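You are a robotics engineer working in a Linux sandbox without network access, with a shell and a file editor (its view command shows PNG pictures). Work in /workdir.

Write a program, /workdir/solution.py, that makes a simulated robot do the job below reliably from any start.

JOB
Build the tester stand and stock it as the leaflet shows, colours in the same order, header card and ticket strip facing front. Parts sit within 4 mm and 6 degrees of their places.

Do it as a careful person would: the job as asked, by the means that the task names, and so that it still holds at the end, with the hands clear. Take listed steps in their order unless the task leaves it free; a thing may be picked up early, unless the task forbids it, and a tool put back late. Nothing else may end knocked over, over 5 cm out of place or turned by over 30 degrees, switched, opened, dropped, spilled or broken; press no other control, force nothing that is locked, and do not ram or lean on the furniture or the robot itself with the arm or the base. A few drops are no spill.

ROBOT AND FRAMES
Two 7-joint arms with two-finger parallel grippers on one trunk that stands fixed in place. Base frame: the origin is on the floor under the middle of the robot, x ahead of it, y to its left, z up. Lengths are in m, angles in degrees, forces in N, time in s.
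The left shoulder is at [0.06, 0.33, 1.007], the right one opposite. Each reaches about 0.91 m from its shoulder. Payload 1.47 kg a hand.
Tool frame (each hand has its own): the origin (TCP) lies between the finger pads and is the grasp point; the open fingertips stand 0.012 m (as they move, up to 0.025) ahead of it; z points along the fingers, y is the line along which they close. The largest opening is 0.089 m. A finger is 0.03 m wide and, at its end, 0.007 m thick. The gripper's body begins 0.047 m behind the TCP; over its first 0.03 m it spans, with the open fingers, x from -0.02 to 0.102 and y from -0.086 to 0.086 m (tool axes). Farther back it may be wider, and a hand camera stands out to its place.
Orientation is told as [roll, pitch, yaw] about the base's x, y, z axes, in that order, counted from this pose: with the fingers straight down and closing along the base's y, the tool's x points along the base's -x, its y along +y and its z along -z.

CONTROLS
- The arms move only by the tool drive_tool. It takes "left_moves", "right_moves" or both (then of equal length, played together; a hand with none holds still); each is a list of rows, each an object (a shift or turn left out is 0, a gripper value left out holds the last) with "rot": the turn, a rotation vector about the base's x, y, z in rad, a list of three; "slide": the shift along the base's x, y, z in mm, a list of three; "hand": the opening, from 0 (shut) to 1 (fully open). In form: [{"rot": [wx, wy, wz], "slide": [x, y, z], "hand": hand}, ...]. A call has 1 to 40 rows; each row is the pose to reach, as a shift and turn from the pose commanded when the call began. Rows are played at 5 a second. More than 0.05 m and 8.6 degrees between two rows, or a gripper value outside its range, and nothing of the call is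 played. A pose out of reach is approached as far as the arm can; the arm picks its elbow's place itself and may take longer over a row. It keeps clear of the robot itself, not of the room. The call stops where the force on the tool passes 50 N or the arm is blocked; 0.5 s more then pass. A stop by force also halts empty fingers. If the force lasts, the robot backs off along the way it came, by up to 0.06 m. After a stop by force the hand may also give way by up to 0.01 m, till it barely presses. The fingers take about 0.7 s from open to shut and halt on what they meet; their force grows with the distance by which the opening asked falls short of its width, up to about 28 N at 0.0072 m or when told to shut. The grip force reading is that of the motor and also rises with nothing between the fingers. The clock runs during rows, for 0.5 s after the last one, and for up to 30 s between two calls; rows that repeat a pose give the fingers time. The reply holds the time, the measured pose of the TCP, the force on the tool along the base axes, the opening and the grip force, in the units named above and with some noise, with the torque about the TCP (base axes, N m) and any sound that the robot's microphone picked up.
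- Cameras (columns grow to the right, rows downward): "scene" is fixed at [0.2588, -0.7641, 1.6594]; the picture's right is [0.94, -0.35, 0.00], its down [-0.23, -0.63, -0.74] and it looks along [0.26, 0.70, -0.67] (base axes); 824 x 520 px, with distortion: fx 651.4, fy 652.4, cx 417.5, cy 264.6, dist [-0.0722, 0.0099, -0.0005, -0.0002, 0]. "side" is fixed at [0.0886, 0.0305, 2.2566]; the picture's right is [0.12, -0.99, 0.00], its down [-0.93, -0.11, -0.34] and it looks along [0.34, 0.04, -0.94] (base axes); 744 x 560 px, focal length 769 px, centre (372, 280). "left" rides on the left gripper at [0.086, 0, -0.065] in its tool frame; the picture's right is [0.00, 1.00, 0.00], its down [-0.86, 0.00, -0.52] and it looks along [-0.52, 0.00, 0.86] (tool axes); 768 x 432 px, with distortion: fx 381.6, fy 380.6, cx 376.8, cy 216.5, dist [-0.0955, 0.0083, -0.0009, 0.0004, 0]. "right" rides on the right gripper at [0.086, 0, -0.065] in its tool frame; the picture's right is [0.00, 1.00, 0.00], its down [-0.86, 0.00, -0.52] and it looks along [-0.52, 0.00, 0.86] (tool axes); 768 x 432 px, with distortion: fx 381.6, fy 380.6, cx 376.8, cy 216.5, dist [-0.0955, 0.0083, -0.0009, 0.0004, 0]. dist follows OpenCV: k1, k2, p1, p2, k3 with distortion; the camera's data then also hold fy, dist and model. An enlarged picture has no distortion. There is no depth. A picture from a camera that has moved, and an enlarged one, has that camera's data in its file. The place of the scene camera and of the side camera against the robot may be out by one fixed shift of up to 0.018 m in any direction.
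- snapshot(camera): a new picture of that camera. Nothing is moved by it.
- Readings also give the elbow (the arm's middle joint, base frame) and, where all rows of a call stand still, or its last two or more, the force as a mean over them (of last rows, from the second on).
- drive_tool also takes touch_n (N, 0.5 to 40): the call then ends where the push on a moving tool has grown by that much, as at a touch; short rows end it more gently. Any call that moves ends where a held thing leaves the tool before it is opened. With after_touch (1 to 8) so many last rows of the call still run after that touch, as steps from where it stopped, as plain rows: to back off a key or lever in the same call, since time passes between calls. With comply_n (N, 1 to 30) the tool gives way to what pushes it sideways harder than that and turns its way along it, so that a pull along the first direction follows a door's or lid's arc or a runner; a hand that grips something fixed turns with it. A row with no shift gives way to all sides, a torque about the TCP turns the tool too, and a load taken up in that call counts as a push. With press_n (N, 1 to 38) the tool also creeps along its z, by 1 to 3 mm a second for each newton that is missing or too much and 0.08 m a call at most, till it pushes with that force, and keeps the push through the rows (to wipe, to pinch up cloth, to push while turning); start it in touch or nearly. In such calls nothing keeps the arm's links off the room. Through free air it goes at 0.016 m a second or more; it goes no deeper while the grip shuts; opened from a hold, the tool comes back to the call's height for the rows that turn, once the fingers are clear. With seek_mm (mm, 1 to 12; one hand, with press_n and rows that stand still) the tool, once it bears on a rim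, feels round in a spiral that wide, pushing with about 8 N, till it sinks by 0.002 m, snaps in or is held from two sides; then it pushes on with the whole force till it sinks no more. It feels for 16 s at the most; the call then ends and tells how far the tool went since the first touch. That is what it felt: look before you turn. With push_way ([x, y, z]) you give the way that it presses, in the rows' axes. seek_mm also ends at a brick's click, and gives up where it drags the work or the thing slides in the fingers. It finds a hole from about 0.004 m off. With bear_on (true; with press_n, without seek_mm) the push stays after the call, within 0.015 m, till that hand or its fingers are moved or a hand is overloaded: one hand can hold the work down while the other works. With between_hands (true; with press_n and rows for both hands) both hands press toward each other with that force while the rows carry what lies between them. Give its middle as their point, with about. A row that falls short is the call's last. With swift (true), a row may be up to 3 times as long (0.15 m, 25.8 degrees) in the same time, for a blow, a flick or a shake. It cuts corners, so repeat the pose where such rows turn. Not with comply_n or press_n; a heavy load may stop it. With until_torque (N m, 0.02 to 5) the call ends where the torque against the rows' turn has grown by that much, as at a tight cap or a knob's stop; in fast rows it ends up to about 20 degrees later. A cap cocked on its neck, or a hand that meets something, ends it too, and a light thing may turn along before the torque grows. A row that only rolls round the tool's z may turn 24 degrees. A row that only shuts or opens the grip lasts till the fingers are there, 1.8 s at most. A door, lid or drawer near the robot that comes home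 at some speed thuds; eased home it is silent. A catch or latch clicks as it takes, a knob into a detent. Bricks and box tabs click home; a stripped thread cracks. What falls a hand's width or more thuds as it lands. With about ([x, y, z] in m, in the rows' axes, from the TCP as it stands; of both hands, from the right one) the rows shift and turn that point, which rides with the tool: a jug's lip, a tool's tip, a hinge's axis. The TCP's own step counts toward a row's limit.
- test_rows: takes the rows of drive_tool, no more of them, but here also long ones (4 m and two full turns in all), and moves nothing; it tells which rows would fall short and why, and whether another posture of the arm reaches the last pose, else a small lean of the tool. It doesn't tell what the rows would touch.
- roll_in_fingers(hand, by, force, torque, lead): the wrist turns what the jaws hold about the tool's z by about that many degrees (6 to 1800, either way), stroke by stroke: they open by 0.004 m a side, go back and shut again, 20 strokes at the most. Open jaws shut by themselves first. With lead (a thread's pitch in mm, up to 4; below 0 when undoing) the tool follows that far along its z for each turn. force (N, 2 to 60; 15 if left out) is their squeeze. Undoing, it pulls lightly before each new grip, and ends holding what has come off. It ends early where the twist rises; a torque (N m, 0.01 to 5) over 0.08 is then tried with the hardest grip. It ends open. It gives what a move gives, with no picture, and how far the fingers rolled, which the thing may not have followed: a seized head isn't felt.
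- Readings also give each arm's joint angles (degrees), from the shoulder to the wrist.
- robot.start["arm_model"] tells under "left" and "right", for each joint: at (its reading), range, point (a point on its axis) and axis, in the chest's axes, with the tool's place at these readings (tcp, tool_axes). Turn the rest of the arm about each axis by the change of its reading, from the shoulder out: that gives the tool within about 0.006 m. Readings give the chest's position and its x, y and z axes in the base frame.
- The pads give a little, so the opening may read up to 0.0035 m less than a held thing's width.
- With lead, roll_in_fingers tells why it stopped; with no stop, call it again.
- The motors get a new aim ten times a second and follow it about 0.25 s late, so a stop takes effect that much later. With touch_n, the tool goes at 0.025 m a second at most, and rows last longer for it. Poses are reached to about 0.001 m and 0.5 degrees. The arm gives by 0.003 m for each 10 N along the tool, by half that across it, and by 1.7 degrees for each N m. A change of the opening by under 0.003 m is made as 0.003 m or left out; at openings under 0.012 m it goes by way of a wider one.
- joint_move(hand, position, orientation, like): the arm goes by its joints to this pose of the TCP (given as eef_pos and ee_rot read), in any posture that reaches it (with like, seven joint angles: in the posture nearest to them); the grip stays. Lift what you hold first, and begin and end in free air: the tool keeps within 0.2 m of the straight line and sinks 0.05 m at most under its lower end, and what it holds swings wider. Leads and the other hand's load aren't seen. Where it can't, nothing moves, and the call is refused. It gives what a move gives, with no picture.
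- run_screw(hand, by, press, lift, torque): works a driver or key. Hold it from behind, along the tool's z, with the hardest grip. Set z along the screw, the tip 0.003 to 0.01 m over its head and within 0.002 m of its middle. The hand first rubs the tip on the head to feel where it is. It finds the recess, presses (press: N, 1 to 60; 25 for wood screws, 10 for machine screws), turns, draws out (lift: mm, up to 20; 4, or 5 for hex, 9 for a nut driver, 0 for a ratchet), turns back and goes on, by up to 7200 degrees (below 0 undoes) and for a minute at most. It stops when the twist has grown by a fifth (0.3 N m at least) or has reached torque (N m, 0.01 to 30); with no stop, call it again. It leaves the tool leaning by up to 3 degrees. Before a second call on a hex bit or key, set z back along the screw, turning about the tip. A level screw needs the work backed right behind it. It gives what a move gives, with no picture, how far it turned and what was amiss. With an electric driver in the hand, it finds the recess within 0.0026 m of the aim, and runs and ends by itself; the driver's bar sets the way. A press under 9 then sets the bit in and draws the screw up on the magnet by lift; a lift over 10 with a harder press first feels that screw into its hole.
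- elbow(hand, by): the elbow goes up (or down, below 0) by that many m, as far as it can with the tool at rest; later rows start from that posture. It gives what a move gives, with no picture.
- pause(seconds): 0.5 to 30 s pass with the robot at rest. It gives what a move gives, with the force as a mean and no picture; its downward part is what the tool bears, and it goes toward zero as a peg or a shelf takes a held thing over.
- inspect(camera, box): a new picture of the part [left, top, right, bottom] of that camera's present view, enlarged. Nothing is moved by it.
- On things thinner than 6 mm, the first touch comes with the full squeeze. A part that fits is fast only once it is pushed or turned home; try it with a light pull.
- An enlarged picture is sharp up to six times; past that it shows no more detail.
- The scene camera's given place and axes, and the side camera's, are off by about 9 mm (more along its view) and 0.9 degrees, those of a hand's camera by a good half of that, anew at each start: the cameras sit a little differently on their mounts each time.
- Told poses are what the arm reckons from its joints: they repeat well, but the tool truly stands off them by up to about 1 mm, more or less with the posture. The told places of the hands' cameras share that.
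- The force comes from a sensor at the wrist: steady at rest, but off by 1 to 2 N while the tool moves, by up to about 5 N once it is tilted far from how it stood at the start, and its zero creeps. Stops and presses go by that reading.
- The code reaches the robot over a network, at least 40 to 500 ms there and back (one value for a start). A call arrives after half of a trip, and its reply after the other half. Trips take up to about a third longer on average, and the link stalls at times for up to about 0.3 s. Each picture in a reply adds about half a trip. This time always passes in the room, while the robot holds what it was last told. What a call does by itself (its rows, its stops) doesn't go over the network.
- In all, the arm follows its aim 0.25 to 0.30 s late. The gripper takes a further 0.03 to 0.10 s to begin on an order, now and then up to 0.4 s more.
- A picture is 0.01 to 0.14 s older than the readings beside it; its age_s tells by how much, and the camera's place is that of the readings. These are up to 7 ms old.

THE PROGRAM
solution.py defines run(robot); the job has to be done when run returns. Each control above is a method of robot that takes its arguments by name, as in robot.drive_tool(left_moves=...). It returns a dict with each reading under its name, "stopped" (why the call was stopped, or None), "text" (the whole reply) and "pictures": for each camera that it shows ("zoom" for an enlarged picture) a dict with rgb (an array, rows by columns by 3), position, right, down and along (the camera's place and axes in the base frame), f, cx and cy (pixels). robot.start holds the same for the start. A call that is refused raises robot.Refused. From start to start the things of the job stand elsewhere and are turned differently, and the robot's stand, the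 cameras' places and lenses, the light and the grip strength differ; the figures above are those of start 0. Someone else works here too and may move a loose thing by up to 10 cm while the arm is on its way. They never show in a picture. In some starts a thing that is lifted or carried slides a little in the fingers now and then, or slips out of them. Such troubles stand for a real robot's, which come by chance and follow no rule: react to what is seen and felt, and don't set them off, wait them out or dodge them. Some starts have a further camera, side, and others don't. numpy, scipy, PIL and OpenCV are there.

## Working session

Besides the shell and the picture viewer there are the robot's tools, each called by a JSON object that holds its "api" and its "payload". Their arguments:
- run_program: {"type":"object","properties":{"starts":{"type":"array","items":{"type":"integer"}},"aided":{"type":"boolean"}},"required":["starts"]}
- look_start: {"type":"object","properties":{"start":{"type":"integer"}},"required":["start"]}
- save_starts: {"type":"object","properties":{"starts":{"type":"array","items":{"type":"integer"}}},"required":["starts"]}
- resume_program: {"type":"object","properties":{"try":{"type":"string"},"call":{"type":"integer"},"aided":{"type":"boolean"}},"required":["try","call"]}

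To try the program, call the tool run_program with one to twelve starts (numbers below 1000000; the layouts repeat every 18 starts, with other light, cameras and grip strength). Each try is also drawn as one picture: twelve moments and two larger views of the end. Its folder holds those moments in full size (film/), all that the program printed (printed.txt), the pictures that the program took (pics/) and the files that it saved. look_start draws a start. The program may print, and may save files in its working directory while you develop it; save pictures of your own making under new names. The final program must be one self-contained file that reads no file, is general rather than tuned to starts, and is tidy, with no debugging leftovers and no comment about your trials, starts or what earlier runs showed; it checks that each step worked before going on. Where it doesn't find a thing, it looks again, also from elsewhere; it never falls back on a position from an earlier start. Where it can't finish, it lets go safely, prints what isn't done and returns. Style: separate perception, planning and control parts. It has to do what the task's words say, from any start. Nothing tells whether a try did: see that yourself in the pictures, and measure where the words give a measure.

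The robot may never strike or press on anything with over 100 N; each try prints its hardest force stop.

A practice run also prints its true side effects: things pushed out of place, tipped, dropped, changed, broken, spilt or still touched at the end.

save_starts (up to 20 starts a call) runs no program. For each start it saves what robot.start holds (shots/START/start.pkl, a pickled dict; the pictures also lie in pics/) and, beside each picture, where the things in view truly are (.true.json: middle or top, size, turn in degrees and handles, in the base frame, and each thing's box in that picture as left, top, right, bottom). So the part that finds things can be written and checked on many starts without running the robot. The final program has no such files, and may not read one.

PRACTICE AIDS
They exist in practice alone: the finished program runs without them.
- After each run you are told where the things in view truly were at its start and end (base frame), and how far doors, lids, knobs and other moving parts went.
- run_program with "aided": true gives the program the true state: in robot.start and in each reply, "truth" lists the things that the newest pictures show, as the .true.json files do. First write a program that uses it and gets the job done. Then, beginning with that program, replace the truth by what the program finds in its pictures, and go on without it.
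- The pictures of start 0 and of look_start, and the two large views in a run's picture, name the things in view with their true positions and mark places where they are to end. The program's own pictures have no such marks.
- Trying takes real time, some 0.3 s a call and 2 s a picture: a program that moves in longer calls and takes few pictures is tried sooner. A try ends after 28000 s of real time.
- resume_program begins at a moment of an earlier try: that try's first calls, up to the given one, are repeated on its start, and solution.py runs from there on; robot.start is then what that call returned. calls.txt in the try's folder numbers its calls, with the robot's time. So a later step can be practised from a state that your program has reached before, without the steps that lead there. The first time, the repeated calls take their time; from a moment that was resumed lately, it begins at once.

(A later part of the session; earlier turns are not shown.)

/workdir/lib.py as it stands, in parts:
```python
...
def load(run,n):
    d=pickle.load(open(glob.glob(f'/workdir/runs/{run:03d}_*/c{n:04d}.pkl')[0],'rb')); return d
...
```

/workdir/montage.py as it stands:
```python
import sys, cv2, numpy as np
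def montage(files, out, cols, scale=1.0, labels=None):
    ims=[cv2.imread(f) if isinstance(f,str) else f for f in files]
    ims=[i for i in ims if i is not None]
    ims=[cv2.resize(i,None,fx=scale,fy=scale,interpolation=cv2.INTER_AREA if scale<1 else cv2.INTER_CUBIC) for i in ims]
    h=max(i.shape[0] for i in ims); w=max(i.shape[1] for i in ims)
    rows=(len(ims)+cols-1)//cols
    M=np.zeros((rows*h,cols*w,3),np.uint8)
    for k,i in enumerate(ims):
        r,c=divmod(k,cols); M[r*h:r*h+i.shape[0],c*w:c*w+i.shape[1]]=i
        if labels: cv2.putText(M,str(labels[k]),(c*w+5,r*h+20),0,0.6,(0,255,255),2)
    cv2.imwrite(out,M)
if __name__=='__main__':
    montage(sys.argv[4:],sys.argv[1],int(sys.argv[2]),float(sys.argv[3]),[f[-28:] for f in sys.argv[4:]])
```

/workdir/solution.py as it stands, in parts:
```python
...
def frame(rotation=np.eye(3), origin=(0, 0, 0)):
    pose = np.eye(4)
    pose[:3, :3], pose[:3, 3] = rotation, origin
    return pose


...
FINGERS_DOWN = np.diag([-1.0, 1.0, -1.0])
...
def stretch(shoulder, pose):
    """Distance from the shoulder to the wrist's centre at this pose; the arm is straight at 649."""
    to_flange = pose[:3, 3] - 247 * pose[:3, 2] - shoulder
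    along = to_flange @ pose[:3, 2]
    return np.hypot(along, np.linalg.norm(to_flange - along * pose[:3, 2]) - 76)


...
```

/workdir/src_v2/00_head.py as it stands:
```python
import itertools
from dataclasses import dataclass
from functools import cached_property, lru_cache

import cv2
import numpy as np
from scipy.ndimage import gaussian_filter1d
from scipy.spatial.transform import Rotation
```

```bash
cd /workdir && sed -n 135,262p src/45_routes.py; grep -A12 '^# 461 ' runs/028_start103/raw.txt | cut -c1-220;  grep -A24 '^# 485 ' runs/028_start93/raw.txt | cut -c1-220 | grep -v left_; grep -h "out of reach" runs/0{2,1}*/log.txt | sed -E 's/^\[[0-9]+\] *>> //; s/rows? [0-9, -]+//g; s/short by.*//' | sort | uniq -c
```

```text
            for rank, approach in enumerate(approaches(pose, grip)):
                tool = pose @ approach
                effort = rank + strain(arm.shoulder, tool, raised(tool, STRAIGHT_IN)) + (lean_of(tool) / 20) ** 2 / 2
                effort += abs(winding(arm.shoulder, tool) - winding(arm.shoulder, scene.release_of(part) @ grip.hold)) / 300
                options.append((cost + effort + abs(pose[1, 3] - arm.shoulder[1]) / 200, Grasp(arm, pose, grip, approach)))
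    return roomiest(scene, part, options)


def choose_meeting(scene, giver, taker):
    """How the taker can grip what the giver holds from a side at right angles to the giver's: the part's pose
    in the giver's hand (among those that look alike), its pose in the air and the grip. None if it can't."""
    part, options = giver.held, []
    beside = [(380, scene.plinth.pose[1, 3] + giver.sign * y, scene.table + z) for y, z in ((230, 170), (-230, 170), (0, 290))]
    for grip in part.grips:
        cost = placing_cost(scene, part, grip, taker)
        for angle in part.turns:
            in_hand = giver.in_hand @ turn(Z, angle)
            giving, taking = in_hand[2, :3], grip.hold[:3, 2]
            if abs(giving @ taking) > 0.4:
                continue
            up, across = -unit(giving + taking), giver.sign * unit(taking - giving)
            held_out = frame(np.array([np.cross(across, up), across, up])) @ shift(*-part.shape.middle)
            for (rank, place), heading in itertools.product(enumerate(beside), (0, 25, -25)):
                pose = flat(*place, heading) @ held_out
                effort = strain(giver.shoulder, pose @ inverse(in_hand)) + strain(taker.shoulder, pose @ grip.hold, pose @ grip.hold @ STAND_OFF)
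                options.append((cost + effort + rank / 2 + abs(heading) / 25, in_hand, pose, grip))
    for cost, in_hand, pose, grip in sorted(options, key=lambda option: option[0]):
        if cost == np.inf:
            break
        giving = hand_at(min(giver.opening + 14, FULL_OPENING)).at(pose @ inverse(in_hand))
        taking = [hand_at(min(grip.width + 20, FULL_OPENING)).at(pose @ grip.hold @ back) for back in (np.eye(4), STAND_OFF)]
        if (min(hand.gap_to([giving], 6) for hand in taking) >= 6
                and clearance([giving, *taking, part.at(pose)], np.eye(4), scene.obstacles(part), scene.table, 30) >= 30):
            return in_hand, pose, grip
    return None


def choose_post(scene, watcher, part, place, tool):
    """A pose from which the free hand's camera sees a part at this place, with the other hand at this pose.
    It should show the part's foot, from another side than the other camera, and a plate's face."""
    low = part.shape.wires[part.shape.wires[:, 2] < 15]
    points, target = carry(place, low[::max(1, len(low) // 60)]), place[:3, 3]
    blockers = scene.obstacles(part) + [hand_at(20).at(tool)]
    sight = unit(target - carry(tool, CAMERA_PLACE))

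    def merit(post):
        eye = carry(post, CAMERA_PLACE)
        view = unit(target - eye)
        centred = view @ (post @ turn(Y, -SIGHT_ANGLE))[:3, 2] > np.cos(np.radians(15))
        apart = watcher.sign * (post[1, 3] - target[1]) > 170 and post[0, 3] > 220
        if not centred or not apart or clearance([hand_at(FULL_OPENING)], post, blockers, scene.table, 50) < 50:
            return -np.inf
        facing = min(abs(view @ tool[:3, 1]), 0.4) if part.shape.stands_on_edge else 0.0
        return (unhidden(eye, points, blockers).mean() * (1 + 3 * facing) + np.linalg.norm(np.cross(view, sight))
                - 0.1 * strain(watcher.shoulder, post) + 0.15 * (post is watcher.aim))

    posts = [vantage(watcher.shoulder, target, -watcher.sign * yaw, lean, away)
             for yaw, lean, away in itertools.product(range(60, 141, 10), (45, 55, 65), (370, 430))]
    return max([watcher.aim] + posts, key=merit)


def choose_spot(scene, arm):
    """The tool's pose that puts its part on the nearest free spot of the table, on the side of it that is
    away from the hand; None if there is none."""
    part, along_fingers = arm.held, arm.in_hand[2, :3]
    foot = np.eye(3)[np.abs(along_fingers).argmax()]
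    foot = part.pose[:3, :3] @ (np.sign(foot @ along_fingers) * foot)
    resting = frame(Rotation.align_vectors(-Z, foot)[0].as_matrix() @ part.pose[:3, :3])
    height = scene.table - part.at(resting).corners()[:, 2].min()
    load = [hand_at(min(arm.opening + 14, FULL_OPENING)), part.at(arm.in_hand)]
    places = sorted(itertools.product(range(290, 640, 35), range(-480, 481, 40)), key=lambda xy: np.linalg.norm(xy - part.pose[:2, 3]))
    for (x, y), angle in itertools.product(places, (0, 45, -45, 90, -90)):
        tool = flat(x, y, height, angle) @ resting @ inverse(arm.in_hand)
        if strain(arm.shoulder, tool) < 1 and clearance(load, tool, scene.obstacles(part), -np.inf, 40) >= 40:
            return tool
    return None


def choose_site(scene):
    """Where to build: in front of the gap between the trays, facing the robot, in reach of both arms."""
    middle = np.mean([scene.fixtures[name].pose[1, 3] for name in ("parts tray", "stock tray")])
    wish = np.array([430, np.clip(middle, -60, 90)])
    sites = [flat(x, y, scene.table, -90) for x in (430, 400) for y in range(-60, 91, 10)]
    obstacles = scene.obstacles(scene.plinth)
    return max(sites, key=lambda site: scene.plinth.at(site).gap_to(obstacles, 50) - 0.1 * np.linalg.norm(site[:2, 3] - wish))


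def slide_poses(start, goal, sweep):
    """Upright poses a short row apart from start to goal, turning by sweep on the way."""
    count = int(max(1, np.ceil(distance(start, goal) / 12), np.ceil(abs(sweep) / 4)))
    return [flat(*(start[:3, 3] + share * (goal[:3, 3] - start[:3, 3])), yaw_of(start) + share * sweep)
            for share in np.arange(1, count + 1) / count]


def plinth_holds():
    """Pinches between the riser's recess and the plinth's back or front: (hold, width, cost)."""
    for (y, width, cost), x, yaw in itertools.product(((54.9, 30.4, 0), (-32.9, 74.2, 3)), (0, -35, 35, -68, 68), (0, 180)):
        if cost == 0 or abs(x) < 40:
            yield tool_pose((x, y, 13 + fingertip_reach(width)), yaw), width, cost + abs(x) / 50


def choose_drag(scene, site, arms):
    """The arm, hold, width and plinth poses that slide the plinth to the site, turning it at a free spot."""
    start, obstacles = scene.plinth.pose, scene.obstacles(scene.plinth)
    now = scene.plinth.gap_to(obstacles, 10)
    spots_to_turn = [site] + [flat(x, y, scene.table, 0) for x in (430, 390, 350) for y in start[1, 3] + np.array([0, -40, 40, -80, 80])]
    shortest = wrap(yaw_of(site) - yaw_of(start))
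    best, best_cost = None, np.inf
    for (rank, spot), sweep in itertools.product(enumerate(spots_to_turn), (shortest, shortest - np.copysign(360, shortest))):
        if rank / 5 + abs(sweep) / 90 >= best_cost:
            continue
        before, after = flat(*spot[:3, 3], yaw_of(start)), flat(*spot[:3, 3], yaw_of(site))
        poses = slide_poses(start, before, 0) + slide_poses(before, after, sweep) + slide_poses(after, site, 0)
        gaps = [scene.plinth.at(pose).gap_to(obstacles, 12) for pose in poses[::2]]
        if min(gaps) < min(now - 1, 3):
            continue
        for arm, (hold, width, cost) in itertools.product(arms, plinth_holds()):
            tools = [pose @ hold for pose in [start] + poses[::3] + [site]]
            wound = np.degrees(np.unwrap(np.radians([winding(arm.shoulder, tool) for tool in tools])))
            cost += rank / 5 + abs(sweep) / 90 + (12 - min(gaps)) / 3 + strain(arm.shoulder, *tools)
            if cost < best_cost and np.abs(wound).max() < FULL_WINDING:
                if min(clearance([hand_at(width + 14)], tool, obstacles, scene.table, 6) for tool in tools) >= 6:
                    best, best_cost = (arm, hold, width, poses), cost
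    return best


# 461 drive_tool {'left_moves': (6, {'slide': [-77.65705038788167, -14.393637329570652, -0.006686054340434566], 'rot': [-8.534193118409458e-05, 0.000496660784109795, 0.3497359688698923], 'hand': 1.0})}
t: 867.8
left_eef_pos: [0.2734, 0.308, 0.9242]
left_ee_rot: [0.3, -39.6, -72.9]
left_wrist_force: [1.0, -0.5, -0.4]
left_torque: [0.02, 0.08, -0.09]
left_width: 0.0888
left_gripper_force: 0.1
left_joint angles: [-173.5, 69.0, 136.4, 172.7, -0.6, 66.1, 93.8]
left_elbow: [-0.1941, 0.395, 1.148]
left hand out of reach, approached as far as the arm can: row 5 (row 5: the arm would meet the robot's body; short by 0.011 m and 3.0 degrees)
right_eef_pos: [0.3239, 0.0933, 0.8271]
right_ee_rot: [9.0, -0.4, -91.2]
# 485 drive_tool {'right_moves': (21, {'slide': [-296.49895625747024, 208.60089736568932, -156.17426765550272], 'rot': [1.3084003814456193, 0.9152602708073401, -1.5593222194558498], 'hand': 1.0})}
t: 1141.0
right_eef_pos: [0.3009, -0.1972, 0.9435]
right_ee_rot: [-14.9, -34.1, 88.1]
right_wrist_force: [0.0, 0.2, 0.1]
right_torque: [-0.04, 0.01, -0.05]
right_width: 0.0888
right_gripper_force: 0.0
right_joint angles: [-150.2, 70.9, 155.4, 178.4, 4.3, 44.1, 109.8]
right_elbow: [-0.1559, -0.4792, 1.1482]
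right hand out of reach, approached as far as the arm can: row 18 (row 18: the arm would meet the robot's body; short by 0.01 m and 3.0 degrees)
right joints allow a turn about the tool's z of: [80.0, 0.0]
chest position: [-0.0001, 0.0001, 1.007]
chest axes: [[1.0, -0.0001, 0.0], [0.0001, 1.0, 0.0], [0.0, 0.0, 1.0]]
# 486 drive_tool {'right_moves': (19, {'slide': [259.1, -182.8, 136.5], 'rot': [-1.2268828608410494, -0.761309828501925, 1.3325234084671767], 'hand': 1.0})}
t: 1145.8
      1 left hand out of reach, approached as far as the arm can: (: the arm would meet the other arm; 
      2 left hand out of reach, approached as far as the arm can: (: the arm would meet the robot's body; 
     56 right hand out of reach, approached as far as the arm can: (: the arm would meet the other arm; 
      2 right hand out of reach, approached as far as the arm can: (: the arm would meet the robot's body; 
```

```bash
cd /workdir && cat runs/028_start89/log.txt | cut -c1-200; ls -la runs/028_start89 | head -20; tail -22 runs/028_start89/raw.txt | cut -c1-200; for s in 87 90 94 97; do echo $s; ls runs/028_start$s; tail -2 runs/028_start$s/log.txt | cut -c1-200; done; free -m
```

```text
[26] calibrated ['[3.1 4.4 2.7|0.3 -0.9 -0.0]', '[0.6 2.8 -3.1|-0.3 -0.1 0.1]'] table 739.75
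total 1800
drwxr-xr-x   4 agent agent    4096 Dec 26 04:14 .
drwxr-xr-x 122 agent agent    4096 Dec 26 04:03 ..
-rw-r--r--   1 agent agent     575 Jan  1  1970 calls.txt
drwxr-xr-x   2 agent agent    4096 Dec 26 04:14 film
-rw-r--r--   1 agent agent 1537865 Jan  1  1970 film.png
-rw-r--r--   1 agent agent      93 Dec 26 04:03 log.txt
-rw-r--r--   1 agent agent  128049 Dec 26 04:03 meta.pkl
drwxr-xr-x   2 agent agent    4096 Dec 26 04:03 pics
-rw-r--r--   1 agent agent       0 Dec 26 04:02 printed.txt
-rw-r--r--   1 agent agent   16984 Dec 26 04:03 raw.txt
-rw-r--r--   1 agent agent  123346 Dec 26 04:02 solution.py
chest axes: [[1.0, 0.0001, 0.0], [-0.0001, 1.0, 0.0], [0.0, 0.0, 1.0]]
# 29 drive_tool {'right_moves': (24, {'slide': [-154.19739360378094, -256.3776910541356, 72.49039599266484], 'rot': [1.4137426238489734, -0.24912635005538736, -2.4498052113676487], 'hand': 1.0})}
t: 75.1
left_eef_pos: [0.5602, 0.3797, 1.0803]
left_ee_rot: [-0.3, 39.8, 179.6]
left_wrist_force: [0.1, -0.2, 0.5]
left_torque: [0.02, 0.05, 0.01]
left_width: 0.0889
left_gripper_force: 0.0
left_joint angles: [-113.3, 48.6, 121.3, 131.2, -63.0, 47.3, 36.1]
left_elbow: [0.0209, 0.533, 1.2209]
right_eef_pos: [0.56, -0.3801, 1.0803]
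right_ee_rot: [-0.3, 39.9, -179.9]
right_wrist_force: [0.1, 0.4, 0.3]
right_torque: [-0.06, 0.08, -0.03]
right_width: 0.0889
right_gripper_force: 0.0
right_joint angles: [-111.6, 51.0, 120.8, 131.0, -65.0, 49.1, 37.2]
right_elbow: [0.024, -0.543, 1.2119]
right joints allow a turn about the tool's z of: [180.0, -220.0]
chest position: [-0.0001, -0.0001, 1.0071]
chest axes: [[1.0, -0.0001, 0.0], [0.0001, 1.0, 0.0], [0.0, 0.0, 1.0]]
87
log.txt
meta.pkl
pics
printed.txt
raw.txt
solution.py
[403]   confirm ticket strip True m1.20 [2.1 0.2 -0.0|0.4 -0.1 0.0] T[-0.2 -1.4 -0.3] t0
[405] SEAT ticket strip right w4.1 hand [-2.3 0.0 43.0|-0.0 179.8 0.0]
90
log.txt
meta.pkl
pics
printed.txt
raw.txt
solution.py
[390]   confirm red balm True m1.14 [-0.2 -0.0 0.0|-0.1 0.2 -0.0] T[0.8 0.8 0.0] t0
[392] SEAT red balm right w19.6 hand [0.3 -0.0 76.3|127.2 -127.2 -0.2]
94
log.txt
meta.pkl
pics
printed.txt
raw.txt
solution.py
[382]   revise [ 560. -355.  778.]
[389]   confirm yellow balm False m0.41 [-0.0 0.0 0.0|-0.0 -0.0 0.0] T[-1.4 -13.9 0.2] t0
97
log.txt
meta.pkl
pics
printed.txt
raw.txt
solution.py
[405]   confirm ticket strip True m1.06 [0.3 0.1 -0.0|-0.1 0.1 -0.2] T[1.5 -1.2 0.3] t0
[407] SEAT ticket strip right w4.0 hand [-0.6 0.0 42.7|0.0 179.9 -0.0]
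               total        used        free      shared  buff/cache   available
Mem:            3984         381        3422          13         423        3603
Swap:              0           0           0
```

```bash
cd /workdir && grep -c "out of reach" runs/0{2,1}*/log.txt | grep -v ':0'; grep -h "TROUBLE" runs/02[3678]*/log.txt | sed -E 's/^\[[0-9]+\] *//; s/(red|yellow|green|blue|purple) //' | sort | uniq -c | sort -rn; grep -h "END t" runs/02[678]*/log.txt | tr '\n' ';'; cat src/00_head.py; cat src/30_vision.py | sed -n 1,110p
```

```text
runs/024_start0/log.txt:2
runs/028_start103/log.txt:1
runs/028_start93/log.txt:1
runs/019_start7/log.txt:57
     17 !! TROUBLE no hand can get at the ticket strip
      9 !! TROUBLE the plinth is not where it was
      4 !! TROUBLE the ticket strip slipped out of the fingers
      4 !! TROUBLE the ticket strip is not where it was
      4 !! TROUBLE the plinth was not felt
      4 !! TROUBLE 6 attempts in a row have failed
      3 !! TROUBLE the riser is not where it was
      2 !! TROUBLE the low shelf did not go in
      2 !! TROUBLE the high shelf is not seen in its place
      1 !! TROUBLE the ticket strip is not seen in its place
      1 !! TROUBLE the ticket strip does not sit in its place
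      1 !! TROUBLE the right arm fell short
      1 !! TROUBLE the low shelf is not where it was
      1 !! TROUBLE the left arm fell short
      1 !! TROUBLE the high shelf slipped out of the fingers
      1 !! TROUBLE the bottle slipped out of the fingers
      1 !! TROUBLE the balm is not where it was
      1 !! TROUBLE no hand can get at the riser
[623] END t 1234.6 cpu 120;[497] END t 943.8 cpu 108;[126] END t 314.6 cpu 69;[482] END t 932.5 cpu 113;[533] END t 991.6 cpu 113;[477] END t 1003.9 cpu 112;[476] END t 896.1 cpu 107;[514] END t 1029.3 cpu 112;[475] END t 945.5 cpu 108;[511] END t 1072.7 cpu 108;[505] END t 893.6 cpu 73;[502] END t 870.0 cpu 76;[502] END t 819.7 cpu 72;[493] END t 962.1 cpu 70;[479] END t 813.0 cpu 71;[492] END t 919.6 cpu 73;[485] END t 780.4 cpu 71;[521] END t 1142.8 cpu 113;[503] END t 1140.9 cpu 140;[594] END t 1278.9 cpu 189;[506] END t 1036.9 cpu 138;[492] END t 968.5 cpu 141;[615] END t 1337.7 cpu 210;[523] END t 1283.8 cpu 166;[481] END t 957.5 cpu 133;"""Builds the tester stand and stocks it as its leaflet shows.

Perception fits models of the parts to the pictures of the hands' cameras, planning chooses grasps and
free paths among them, and control moves the arms. The job runs through the leaflet's steps: it measures
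each part in the hand against the stand, lowers it by touch and checks its seat before going on.
"""

import itertools
from dataclasses import dataclass, replace
from functools import cached_property, lru_cache

import cv2
import numpy as np
from scipy.ndimage import gaussian_filter1d
from scipy.spatial.transform import Rotation

# ======================================================================================
# Perception: pictures, edges and the fitting of poses
# ======================================================================================

# In the plane of log(R/G) and log(B/G): hue and its width in degrees, faintest and clear chroma.
HUES = {
    "teal": (178, 22, 0.05, 0.16), "wood": (-60, 8, 0.2, 0.34), "gold": (-79, 7, 0.35, 0.55),
    "red": (-7, 14, 0.2, 0.45), "yellow": (-82, 7, 0.45, 0.8), "green": (-131, 14, 0.2, 0.45),
    "blue": (132, 16, 0.18, 0.38), "purple": (62, 16, 0.18, 0.38),
}
DEPTH_STEP = 3


class View:
    """A picture with its lens and the pose of its camera (axes: right, down, along)."""

    def __init__(self, picture, correction=np.eye(4), white=None):
        axes = np.stack([picture["right"], picture["down"], picture["along"]], 1)
        self.told = frame(Rotation.from_matrix(axes).as_matrix(), 1000 * np.asarray(picture["position"]))
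        self.pose = self.told @ correction
        self.rgb = np.asarray(picture["rgb"])[..., :3].astype(np.float32)
        self.size = np.array(self.rgb.shape[1::-1])
        self.focal = np.array([picture["f"], picture.get("fy") or picture["f"]])
        self.centre = np.array([picture["cx"], picture["cy"]]) - 0.5
        self.dist = np.zeros(5) if picture.get("dist") is None else np.asarray(picture["dist"], float)
        self.white = white_of(self.rgb) if white is None else white
        self.blockers = []
        self._masks, self._depths = {}, {}

    @property
    def eye(self):
        return self.pose[:3, 3]

    def project(self, points):
        """Pixels of base-frame points; far outside the picture for those out of the lens's field."""
        local = (np.asarray(points, float) - self.eye) @ self.pose[:3, :3]
        depth = np.maximum(local[..., 2], 1e-3)
        x, y = local[..., 0] / depth, local[..., 1] / depth
        k1, k2, p1, p2, k3 = self.dist
        r2 = np.minimum(x * x + y * y, 2.6)
        gain = 1 + r2 * (k1 + r2 * (k2 + r2 * k3))
        bent = np.stack([x * gain + 2 * p1 * x * y + p2 * (r2 + 2 * x * x),
                         y * gain + 2 * p2 * x * y + p1 * (r2 + 2 * y * y)], -1)
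        return np.clip(bent * self.focal + self.centre, -9000, 9000)

    def rays(self, pixels):
        lens = np.array([[self.focal[0], 0, self.centre[0]], [0, self.focal[1], self.centre[1]], [0, 0, 1]])
        ideal = cv2.undistortPoints(np.asarray(pixels, float).reshape(-1, 1, 2), lens, self.dist)[:, 0]
        return np.c_[ideal, np.ones(len(ideal))] @ self.pose[:3, :3].T

    def on_level(self, pixels, z):
        """Where the sight lines of these pixels meet the level z."""
        rays = self.rays(pixels)
        return self.eye + rays * ((z - self.eye[2]) / np.minimum(rays[:, 2:], -1e-3))

    def scale_at(self, points):
        """Pixels per mm at these points."""
        return self.focal[0] / np.linalg.norm(points - self.eye, axis=-1)

    def within(self, pixels, border=0):
        return ((pixels >= border) & (pixels <= self.size - 1 - border)).all(-1)

    def mask(self, colour):
        """How surely each pixel shows this colour (0 to 1)."""
        if not self._masks:
            level = np.log(cv2.GaussianBlur(self.rgb, (0, 0), 0.7) / self.white.astype(np.float32) + 0.02)
            red, blue = level[..., 0] - level[..., 1], level[..., 2] - level[..., 1]
            self._tones = np.degrees(np.arctan2(blue, red)), np.hypot(red, blue), np.exp(level.mean(2))
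        if colour not in self._masks:
            hue, chroma, light = self._tones
            if colour == "white":
                found = ramp(chroma, 0.10, 0.05) * ramp(light, 0.5, 0.8)
            else:
                middle, width, faint, clear = HUES[colour]
                found = ramp(np.abs(wrap(hue - middle)), 1.5 * width, width) * ramp(chroma, faint, clear)
                found *= ramp(light, 0.06, 0.11)
            self._masks[colour] = found.astype(np.float32)
        return self._masks[colour]

    @cached_property
    def _sights(self):
        pixels = np.stack(np.meshgrid(*(np.arange(0, n, DEPTH_STEP) + (DEPTH_STEP - 1) / 2 for n in self.size)), -1)
        return unit(self.rays(pixels)).reshape(*pixels.shape[:2], 3)

    def depth_of(self, body):
        """The distance to the body at every few pixels."""
        key = body.shape, body.pose.tobytes(), self.pose.tobytes()
        if self._depths.get(body.name, [None])[0] != key:
            margin = 2.0 if body in self.blockers else 0.5
            lengths = free_lengths(self.eye, self._sights.reshape(-1, 3), [body], margin)
            self._depths[body.name] = key, lengths.reshape(self._sights.shape[:2]).astype(np.float32)
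        return self._depths[body.name][1]

    def depth_map(self, bodies, struck=()):
        """At each pixel, the distance to the nearest of the hands and these bodies; 0 on those struck out."""
        coarse = np.min([self.depth_of(body) for body in self.blockers + list(bodies)], 0)
        for body in struck:
            coarse[np.isfinite(self.depth_of(body))] = 0
        return coarse.repeat(DEPTH_STEP, 0).repeat(DEPTH_STEP, 1)[:self.size[1], :self.size[0]]


def white_of(rgb):
    """The colour of white things in a picture that shows some."""
    pixels = rgb[::3, ::3].reshape(-1, 3)
    light = pixels.sum(1)
    return np.median(pixels[light >= np.percentile(light, 99.3)], 0)


def alike(colour, other):
    return colour == other or (colour in HUES and other in HUES and abs(wrap(HUES[colour][0] - HUES[other][0])) < 30)
```

```bash
cd /workdir && cat lib.py | head -60; cat > t42.py <<'E'
import glob,pickle
import numpy as np
exec(open('/workdir/solution.py').read().split('# appended to development')[0])
def meta(d):
    f=open(d+'/meta.pkl','rb'); out=[]
    while True:
        try: out.append(pickle.load(f))
        except Exception: return out
rows=[]
for d in sorted(glob.glob('runs/02[3-9]_start*')):
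    try: M=meta(d)
    except Exception: continue
    for r in M:
        if r['control']!='drive_tool': continue
        for side,sg in(('left',1),('right',-1)):
            R=r['readings']; p=frame(Rotation.from_euler('xyz',R[side+'_ee_rot'],degrees=True).as_matrix()@FINGERS_DOWN,1000*np.array(R[side+'_eef_pos']))
            sh=np.array([60,330*sg,1007.])
            fl=p[:3,3]-247*p[:3,2]-sh
            rows.append((round(stretch(sh,p)),R[side+'_joint angles'][3],round(np.linalg.norm(fl[:2])),round(np.linalg.norm(fl)),d[5:],side,tuple(p[:3,3].round())))
rows=sorted(set(rows))
seen=set()
for r in rows:
    k=(r[4],r[5],r[0]//4)
    if k in seen: continue
    seen.add(k)
    if r[0]<235: print(r[:6],np.array(r[6]))
E
python3 t42.py | head -70
```

```text
"""offline: exec the source parts"""
import glob,pickle,sys,os
for _f in sorted(glob.glob('/workdir/src/*.py')):
    exec(compile(open(_f).read(),_f,'exec'))
np.set_printoptions(precision=2,suppress=True,linewidth=160)
def overlay(view,bodies,others=(),s=2,reach=3,gain=1.3,box=None):
    im=(255*(view.rgb[...,::-1]/255)**(1/gain)).astype(np.uint8)
    im=cv2.resize(im,None,fx=s,fy=s,interpolation=cv2.INTER_CUBIC)
    for b in bodies:
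        P,n,c=visible_edges(view,b,list(bodies)+list(others))
        if not len(P): continue
        off=find_edges(view,P,n,c,reach); uv=(view.project(P)+.5)*s-.5
        for q,o in zip(uv,off):
            col=(255,0,255) if np.isnan(o) else (0,255,0) if abs(o)<.5 else (0,255,255) if abs(o)<1 else (0,0,255)
            cv2.circle(im,(int(q[0]*16),int(q[1]*16)),14,col,-1,cv2.LINE_AA,4)
    if box: im=im[int(box[1]*s):int(box[3]*s),int(box[0]*s):int(box[2]*s)]
    return im
from montage import montage
def load(run,n):
    d=pickle.load(open(glob.glob(f'/workdir/runs/{run:03d}_*/c{n:04d}.pkl')[0],'rb')); return d
def toolof(rd,side): return frame(Rotation.from_euler('xyz',rd[side+'_ee_rot'],degrees=True).as_matrix()@FINGERS_DOWN,1000*np.array(rd[side+'_eef_pos']))
def loadview(run,n,side=None,mount=None):
    d=load(run,n); name,pic=next(iter(d['pictures'].items())); rd=d['readings']
    if side is None: side=min(('left','right'),key=lambda s:np.linalg.norm(np.array(rd[s+'_eef_pos'])-pic['position']))
    v=View(pic,(d['mount'][side] if mount is None else mount) if name in('left','right','zoom') else np.eye(4)); v.side=side; v.data=d; v.tool=toolof(rd,side)
    v.blockers=[Body(s+' hand',gripper_shape(1000*rd[s+'_width']),toolof(rd,s)) for s in('left','right')]
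    return v
def calls(run): return sorted(int(f[-8:-4]) for f in glob.glob(f'/workdir/runs/{run:03d}_*/c[0-9]*.pkl'))
def bgr(v): return v.rgb[...,::-1].astype(np.uint8).copy()
def rundir(run,start): return f'/workdir/runs/{run:03d}_start{start}'
def views_of(run,start,mount=None):
    out=[]
    for f in sorted(glob.glob(rundir(run,start)+'/c[0-9]*.pkl')):
        out.append(view_from(f,mount))
    return out
def view_from(f,mount=None):
    d=pickle.load(open(f,'rb')); name,pic=next(iter(d['pictures'].items())); rd=d['readings']
    side=min(('left','right'),key=lambda s:np.linalg.norm(np.array(rd[s+'_eef_pos'])-pic['position']))
    v=View(pic,(d['mount'][side] if mount is None else mount[side])); v.side=side; v.data=d; v.tool=toolof(rd,side); v.n=int(f[-8:-4])
    v.blockers=[Body(s+' hand',gripper_shape(1000*rd[s+'_width']),toolof(rd,s)) for s in('left','right')]
    return v
def true_bodies(start):
    import json
    T={}
    for f in glob.glob(f'/workdir/shots/{start%18}/pics/*.true.json'):
        for t in json.load(open(f))['things']: T[(t['name'],round(t['centre'][1],2))]=t
    out=[]
    for (n,_),t in T.items():
        c=1000*np.array(t['centre']); pose=flat(c[0],c[1],1000*t['foot_top_z'][0],t['yaw'])
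        if 'plinth' in n: b=Body('plinth',plinth_shape(),pose)
        elif 'side' in n: b=Body('side%d'%len(out),side_shape(),pose@turn(Z,-90))
        elif 'riser' in n: b=Body('riser',block_shape(180,34,33,'wood',20),pose)
        elif 'small' in n: b=Body('low shelf',shelf_shape(21.7),pose)
        elif 'large' in n: b=Body('high shelf',shelf_shape(28),pose)
        elif 'header' in n: b=Body('header',header_shape(),pose)
        elif 'strip' in n: b=Body('strip',block_shape(120,4,32,'gold',12),pose)
        elif 'bottle' in n: b=Body(n.split()[0]+' bottle',bottle_shape(n.split()[0]),pose)
        else: b=Body(n.split()[0]+' balm',balm_shape(n.split()[0]),pose)
        out.append(b)
    return out
(135, 180.5, 170, 210, '024_start0', 'right') [ 286. -147.  936.]
(139, 172.7, 170, 201, '025_start15', 'left') [263. 260. 924.]
(139, 175.3, 171, 201, '026_start63', 'left') [265. 260. 925.]
(140, 175.3, 171, 201, '026_start63', 'left') [266. 260. 924.]
(144, 178.2, 185, 214, '027_start77', 'left') [296. 224. 924.]
(147, 178.4, 173, 219, '028_start93', 'right') [ 301. -197.  944.]
(148, 174.4, 155, 214, '024_start10', 'right') [ 289. -239.  963.]
(153, 176.8, 192, 220, '023_start46', 'right') [ 292. -254.  925.]
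(158, 175.6, 180, 230, '025_start8', 'right') [ 294. -164.  962.]
(159, 171.2, 181, 231, '026_start65', 'right') [ 295. -170.  962.]
(159, 175.9, 181, 231, '027_start83', 'right') [ 294. -167.  962.]
(160, 171.1, 181, 231, '026_start65', 'right') [ 295. -170.  962.]
(160, 171.1, 182, 232, '026_start73', 'right') [ 296. -162.  962.]
(160, 173.0, 182, 232, '025_start15', 'right') [ 296. -166.  962.]
(160, 175.0, 182, 232, '025_start4', 'right') [ 295. -167.  962.]
(160, 175.9, 181, 231, '027_start83', 'right') [ 294. -166.  962.]
(161, 175.6, 183, 233, '023_start37', 'right') [ 296. -164.  962.]
(162, 170.6, 184, 234, '023_start51', 'right') [ 297. -163.  962.]
(163, 169.3, 189, 238, '023_start52', 'right') [ 296. -126.  963.]
(163, 170.0, 189, 238, '025_start6', 'right') [ 296. -124.  962.]
(163, 170.5, 190, 238, '028_start88', 'right') [ 296. -125.  961.]
(163, 174.3, 194, 221, '028_start96', 'left') [263. 305. 924.]
(164, 169.2, 190, 239, '026_start70', 'right') [ 296. -125.  962.]
(164, 169.2, 191, 239, '025_start13', 'right') [ 296. -122.  962.]
(164, 169.3, 189, 238, '023_start52', 'right') [ 296. -126.  963.]
(164, 170.0, 189, 238, '025_start6', 'right') [ 295. -125.  963.]
(164, 170.4, 190, 238, '028_start88', 'right') [ 297. -125.  961.]
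(164, 174.3, 194, 221, '028_start96', 'left') [263. 305. 924.]
(164, 174.9, 190, 238, '026_start54', 'right') [ 297. -129.  962.]
(165, 169.1, 192, 240, '023_start36', 'right') [ 297. -123.  962.]
(167, 169.3, 198, 225, '025_start13', 'left') [265. 309. 925.]
(168, 169.3, 198, 225, '025_start13', 'left') [265. 309. 925.]
(177, 172.7, 210, 236, '028_start103', 'left') [273. 308. 924.]
(181, 171.8, 216, 241, '024_start0', 'left') [278. 304. 925.]
(191, 162.9, 233, 256, '028_start93', 'left') [302. 266. 924.]
(191, 170.0, 242, 264, '028_start92', 'left') [331. 181. 924.]
(192, 162.8, 233, 257, '028_start93', 'left') [302. 266. 924.]
(192, 169.7, 243, 266, '026_start56', 'left') [330. 184. 924.]
(192, 169.9, 243, 265, '028_start92', 'left') [332. 181. 924.]
(193, 162.7, 234, 258, '026_start63', 'left') [302. 270. 925.]
(193, 166.3, 234, 257, '025_start4', 'left') [301. 272. 924.]
(193, 169.3, 244, 267, '028_start100', 'left') [332. 182. 925.]
(193, 169.4, 244, 266, '023_start46', 'left') [331. 185. 925.]
(194, 168.5, 200, 264, '024_start10', 'left') [336. 228. 990.]
(195, 162.0, 236, 259, '025_start15', 'left') [302. 273. 925.]
(195, 162.3, 236, 259, '023_start51', 'left') [302. 275. 925.]
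(195, 168.7, 236, 259, '025_start8', 'left') [300. 276. 924.]
(196, 161.7, 203, 266, '027_start74', 'left') [340. 228. 990.]
(196, 161.8, 237, 260, '025_start15', 'left') [302. 274. 925.]
(196, 162.3, 237, 260, '023_start40', 'left') [301. 275. 924.]
(196, 168.8, 202, 266, '023_start53', 'left') [338. 234. 990.]
(196, 168.9, 203, 266, '026_start71', 'left') [339. 229. 991.]
(196, 169.0, 202, 266, '028_start100', 'left') [338. 226. 990.]
(196, 169.1, 201, 265, '026_start56', 'left') [336. 229. 990.]
(197, 162.8, 237, 260, '027_start86', 'left') [301. 277. 924.]
(197, 168.6, 238, 260, '027_start80', 'left') [300. 279. 924.]
(197, 168.8, 221, 265, '023_start53', 'right') [ 326. -248.  962.]
(198, 161.8, 239, 261, '023_start44', 'left') [302. 278. 924.]
(198, 164.3, 223, 266, '026_start71', 'right') [ 327. -253.  963.]
(200, 161.4, 241, 263, '028_start97', 'left') [301. 285. 925.]
(205, 166.9, 254, 275, '027_start77', 'left') [333. 235. 924.]
(206, 160.1, 203, 266, '028_start93', 'left') [306. 310. 990.]
(209, 165.2, 206, 269, '026_start65', 'left') [306. 314. 990.]
(210, 159.3, 209, 270, '028_start94', 'left') [308. 316. 991.]
(210, 159.4, 208, 270, '026_start63', 'left') [308. 315. 990.]
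(211, 159.2, 210, 271, '026_start68', 'left') [309. 316. 990.]
(211, 159.4, 209, 271, '025_start15', 'left') [308. 316. 990.]
(211, 159.5, 209, 271, '027_start65', 'left') [308. 318. 990.]
(211, 161.6, 208, 271, '026_start66', 'left') [307. 314. 991.]
(211, 162.7, 209, 271, '025_start4', 'left') [308. 316. 990.]
```

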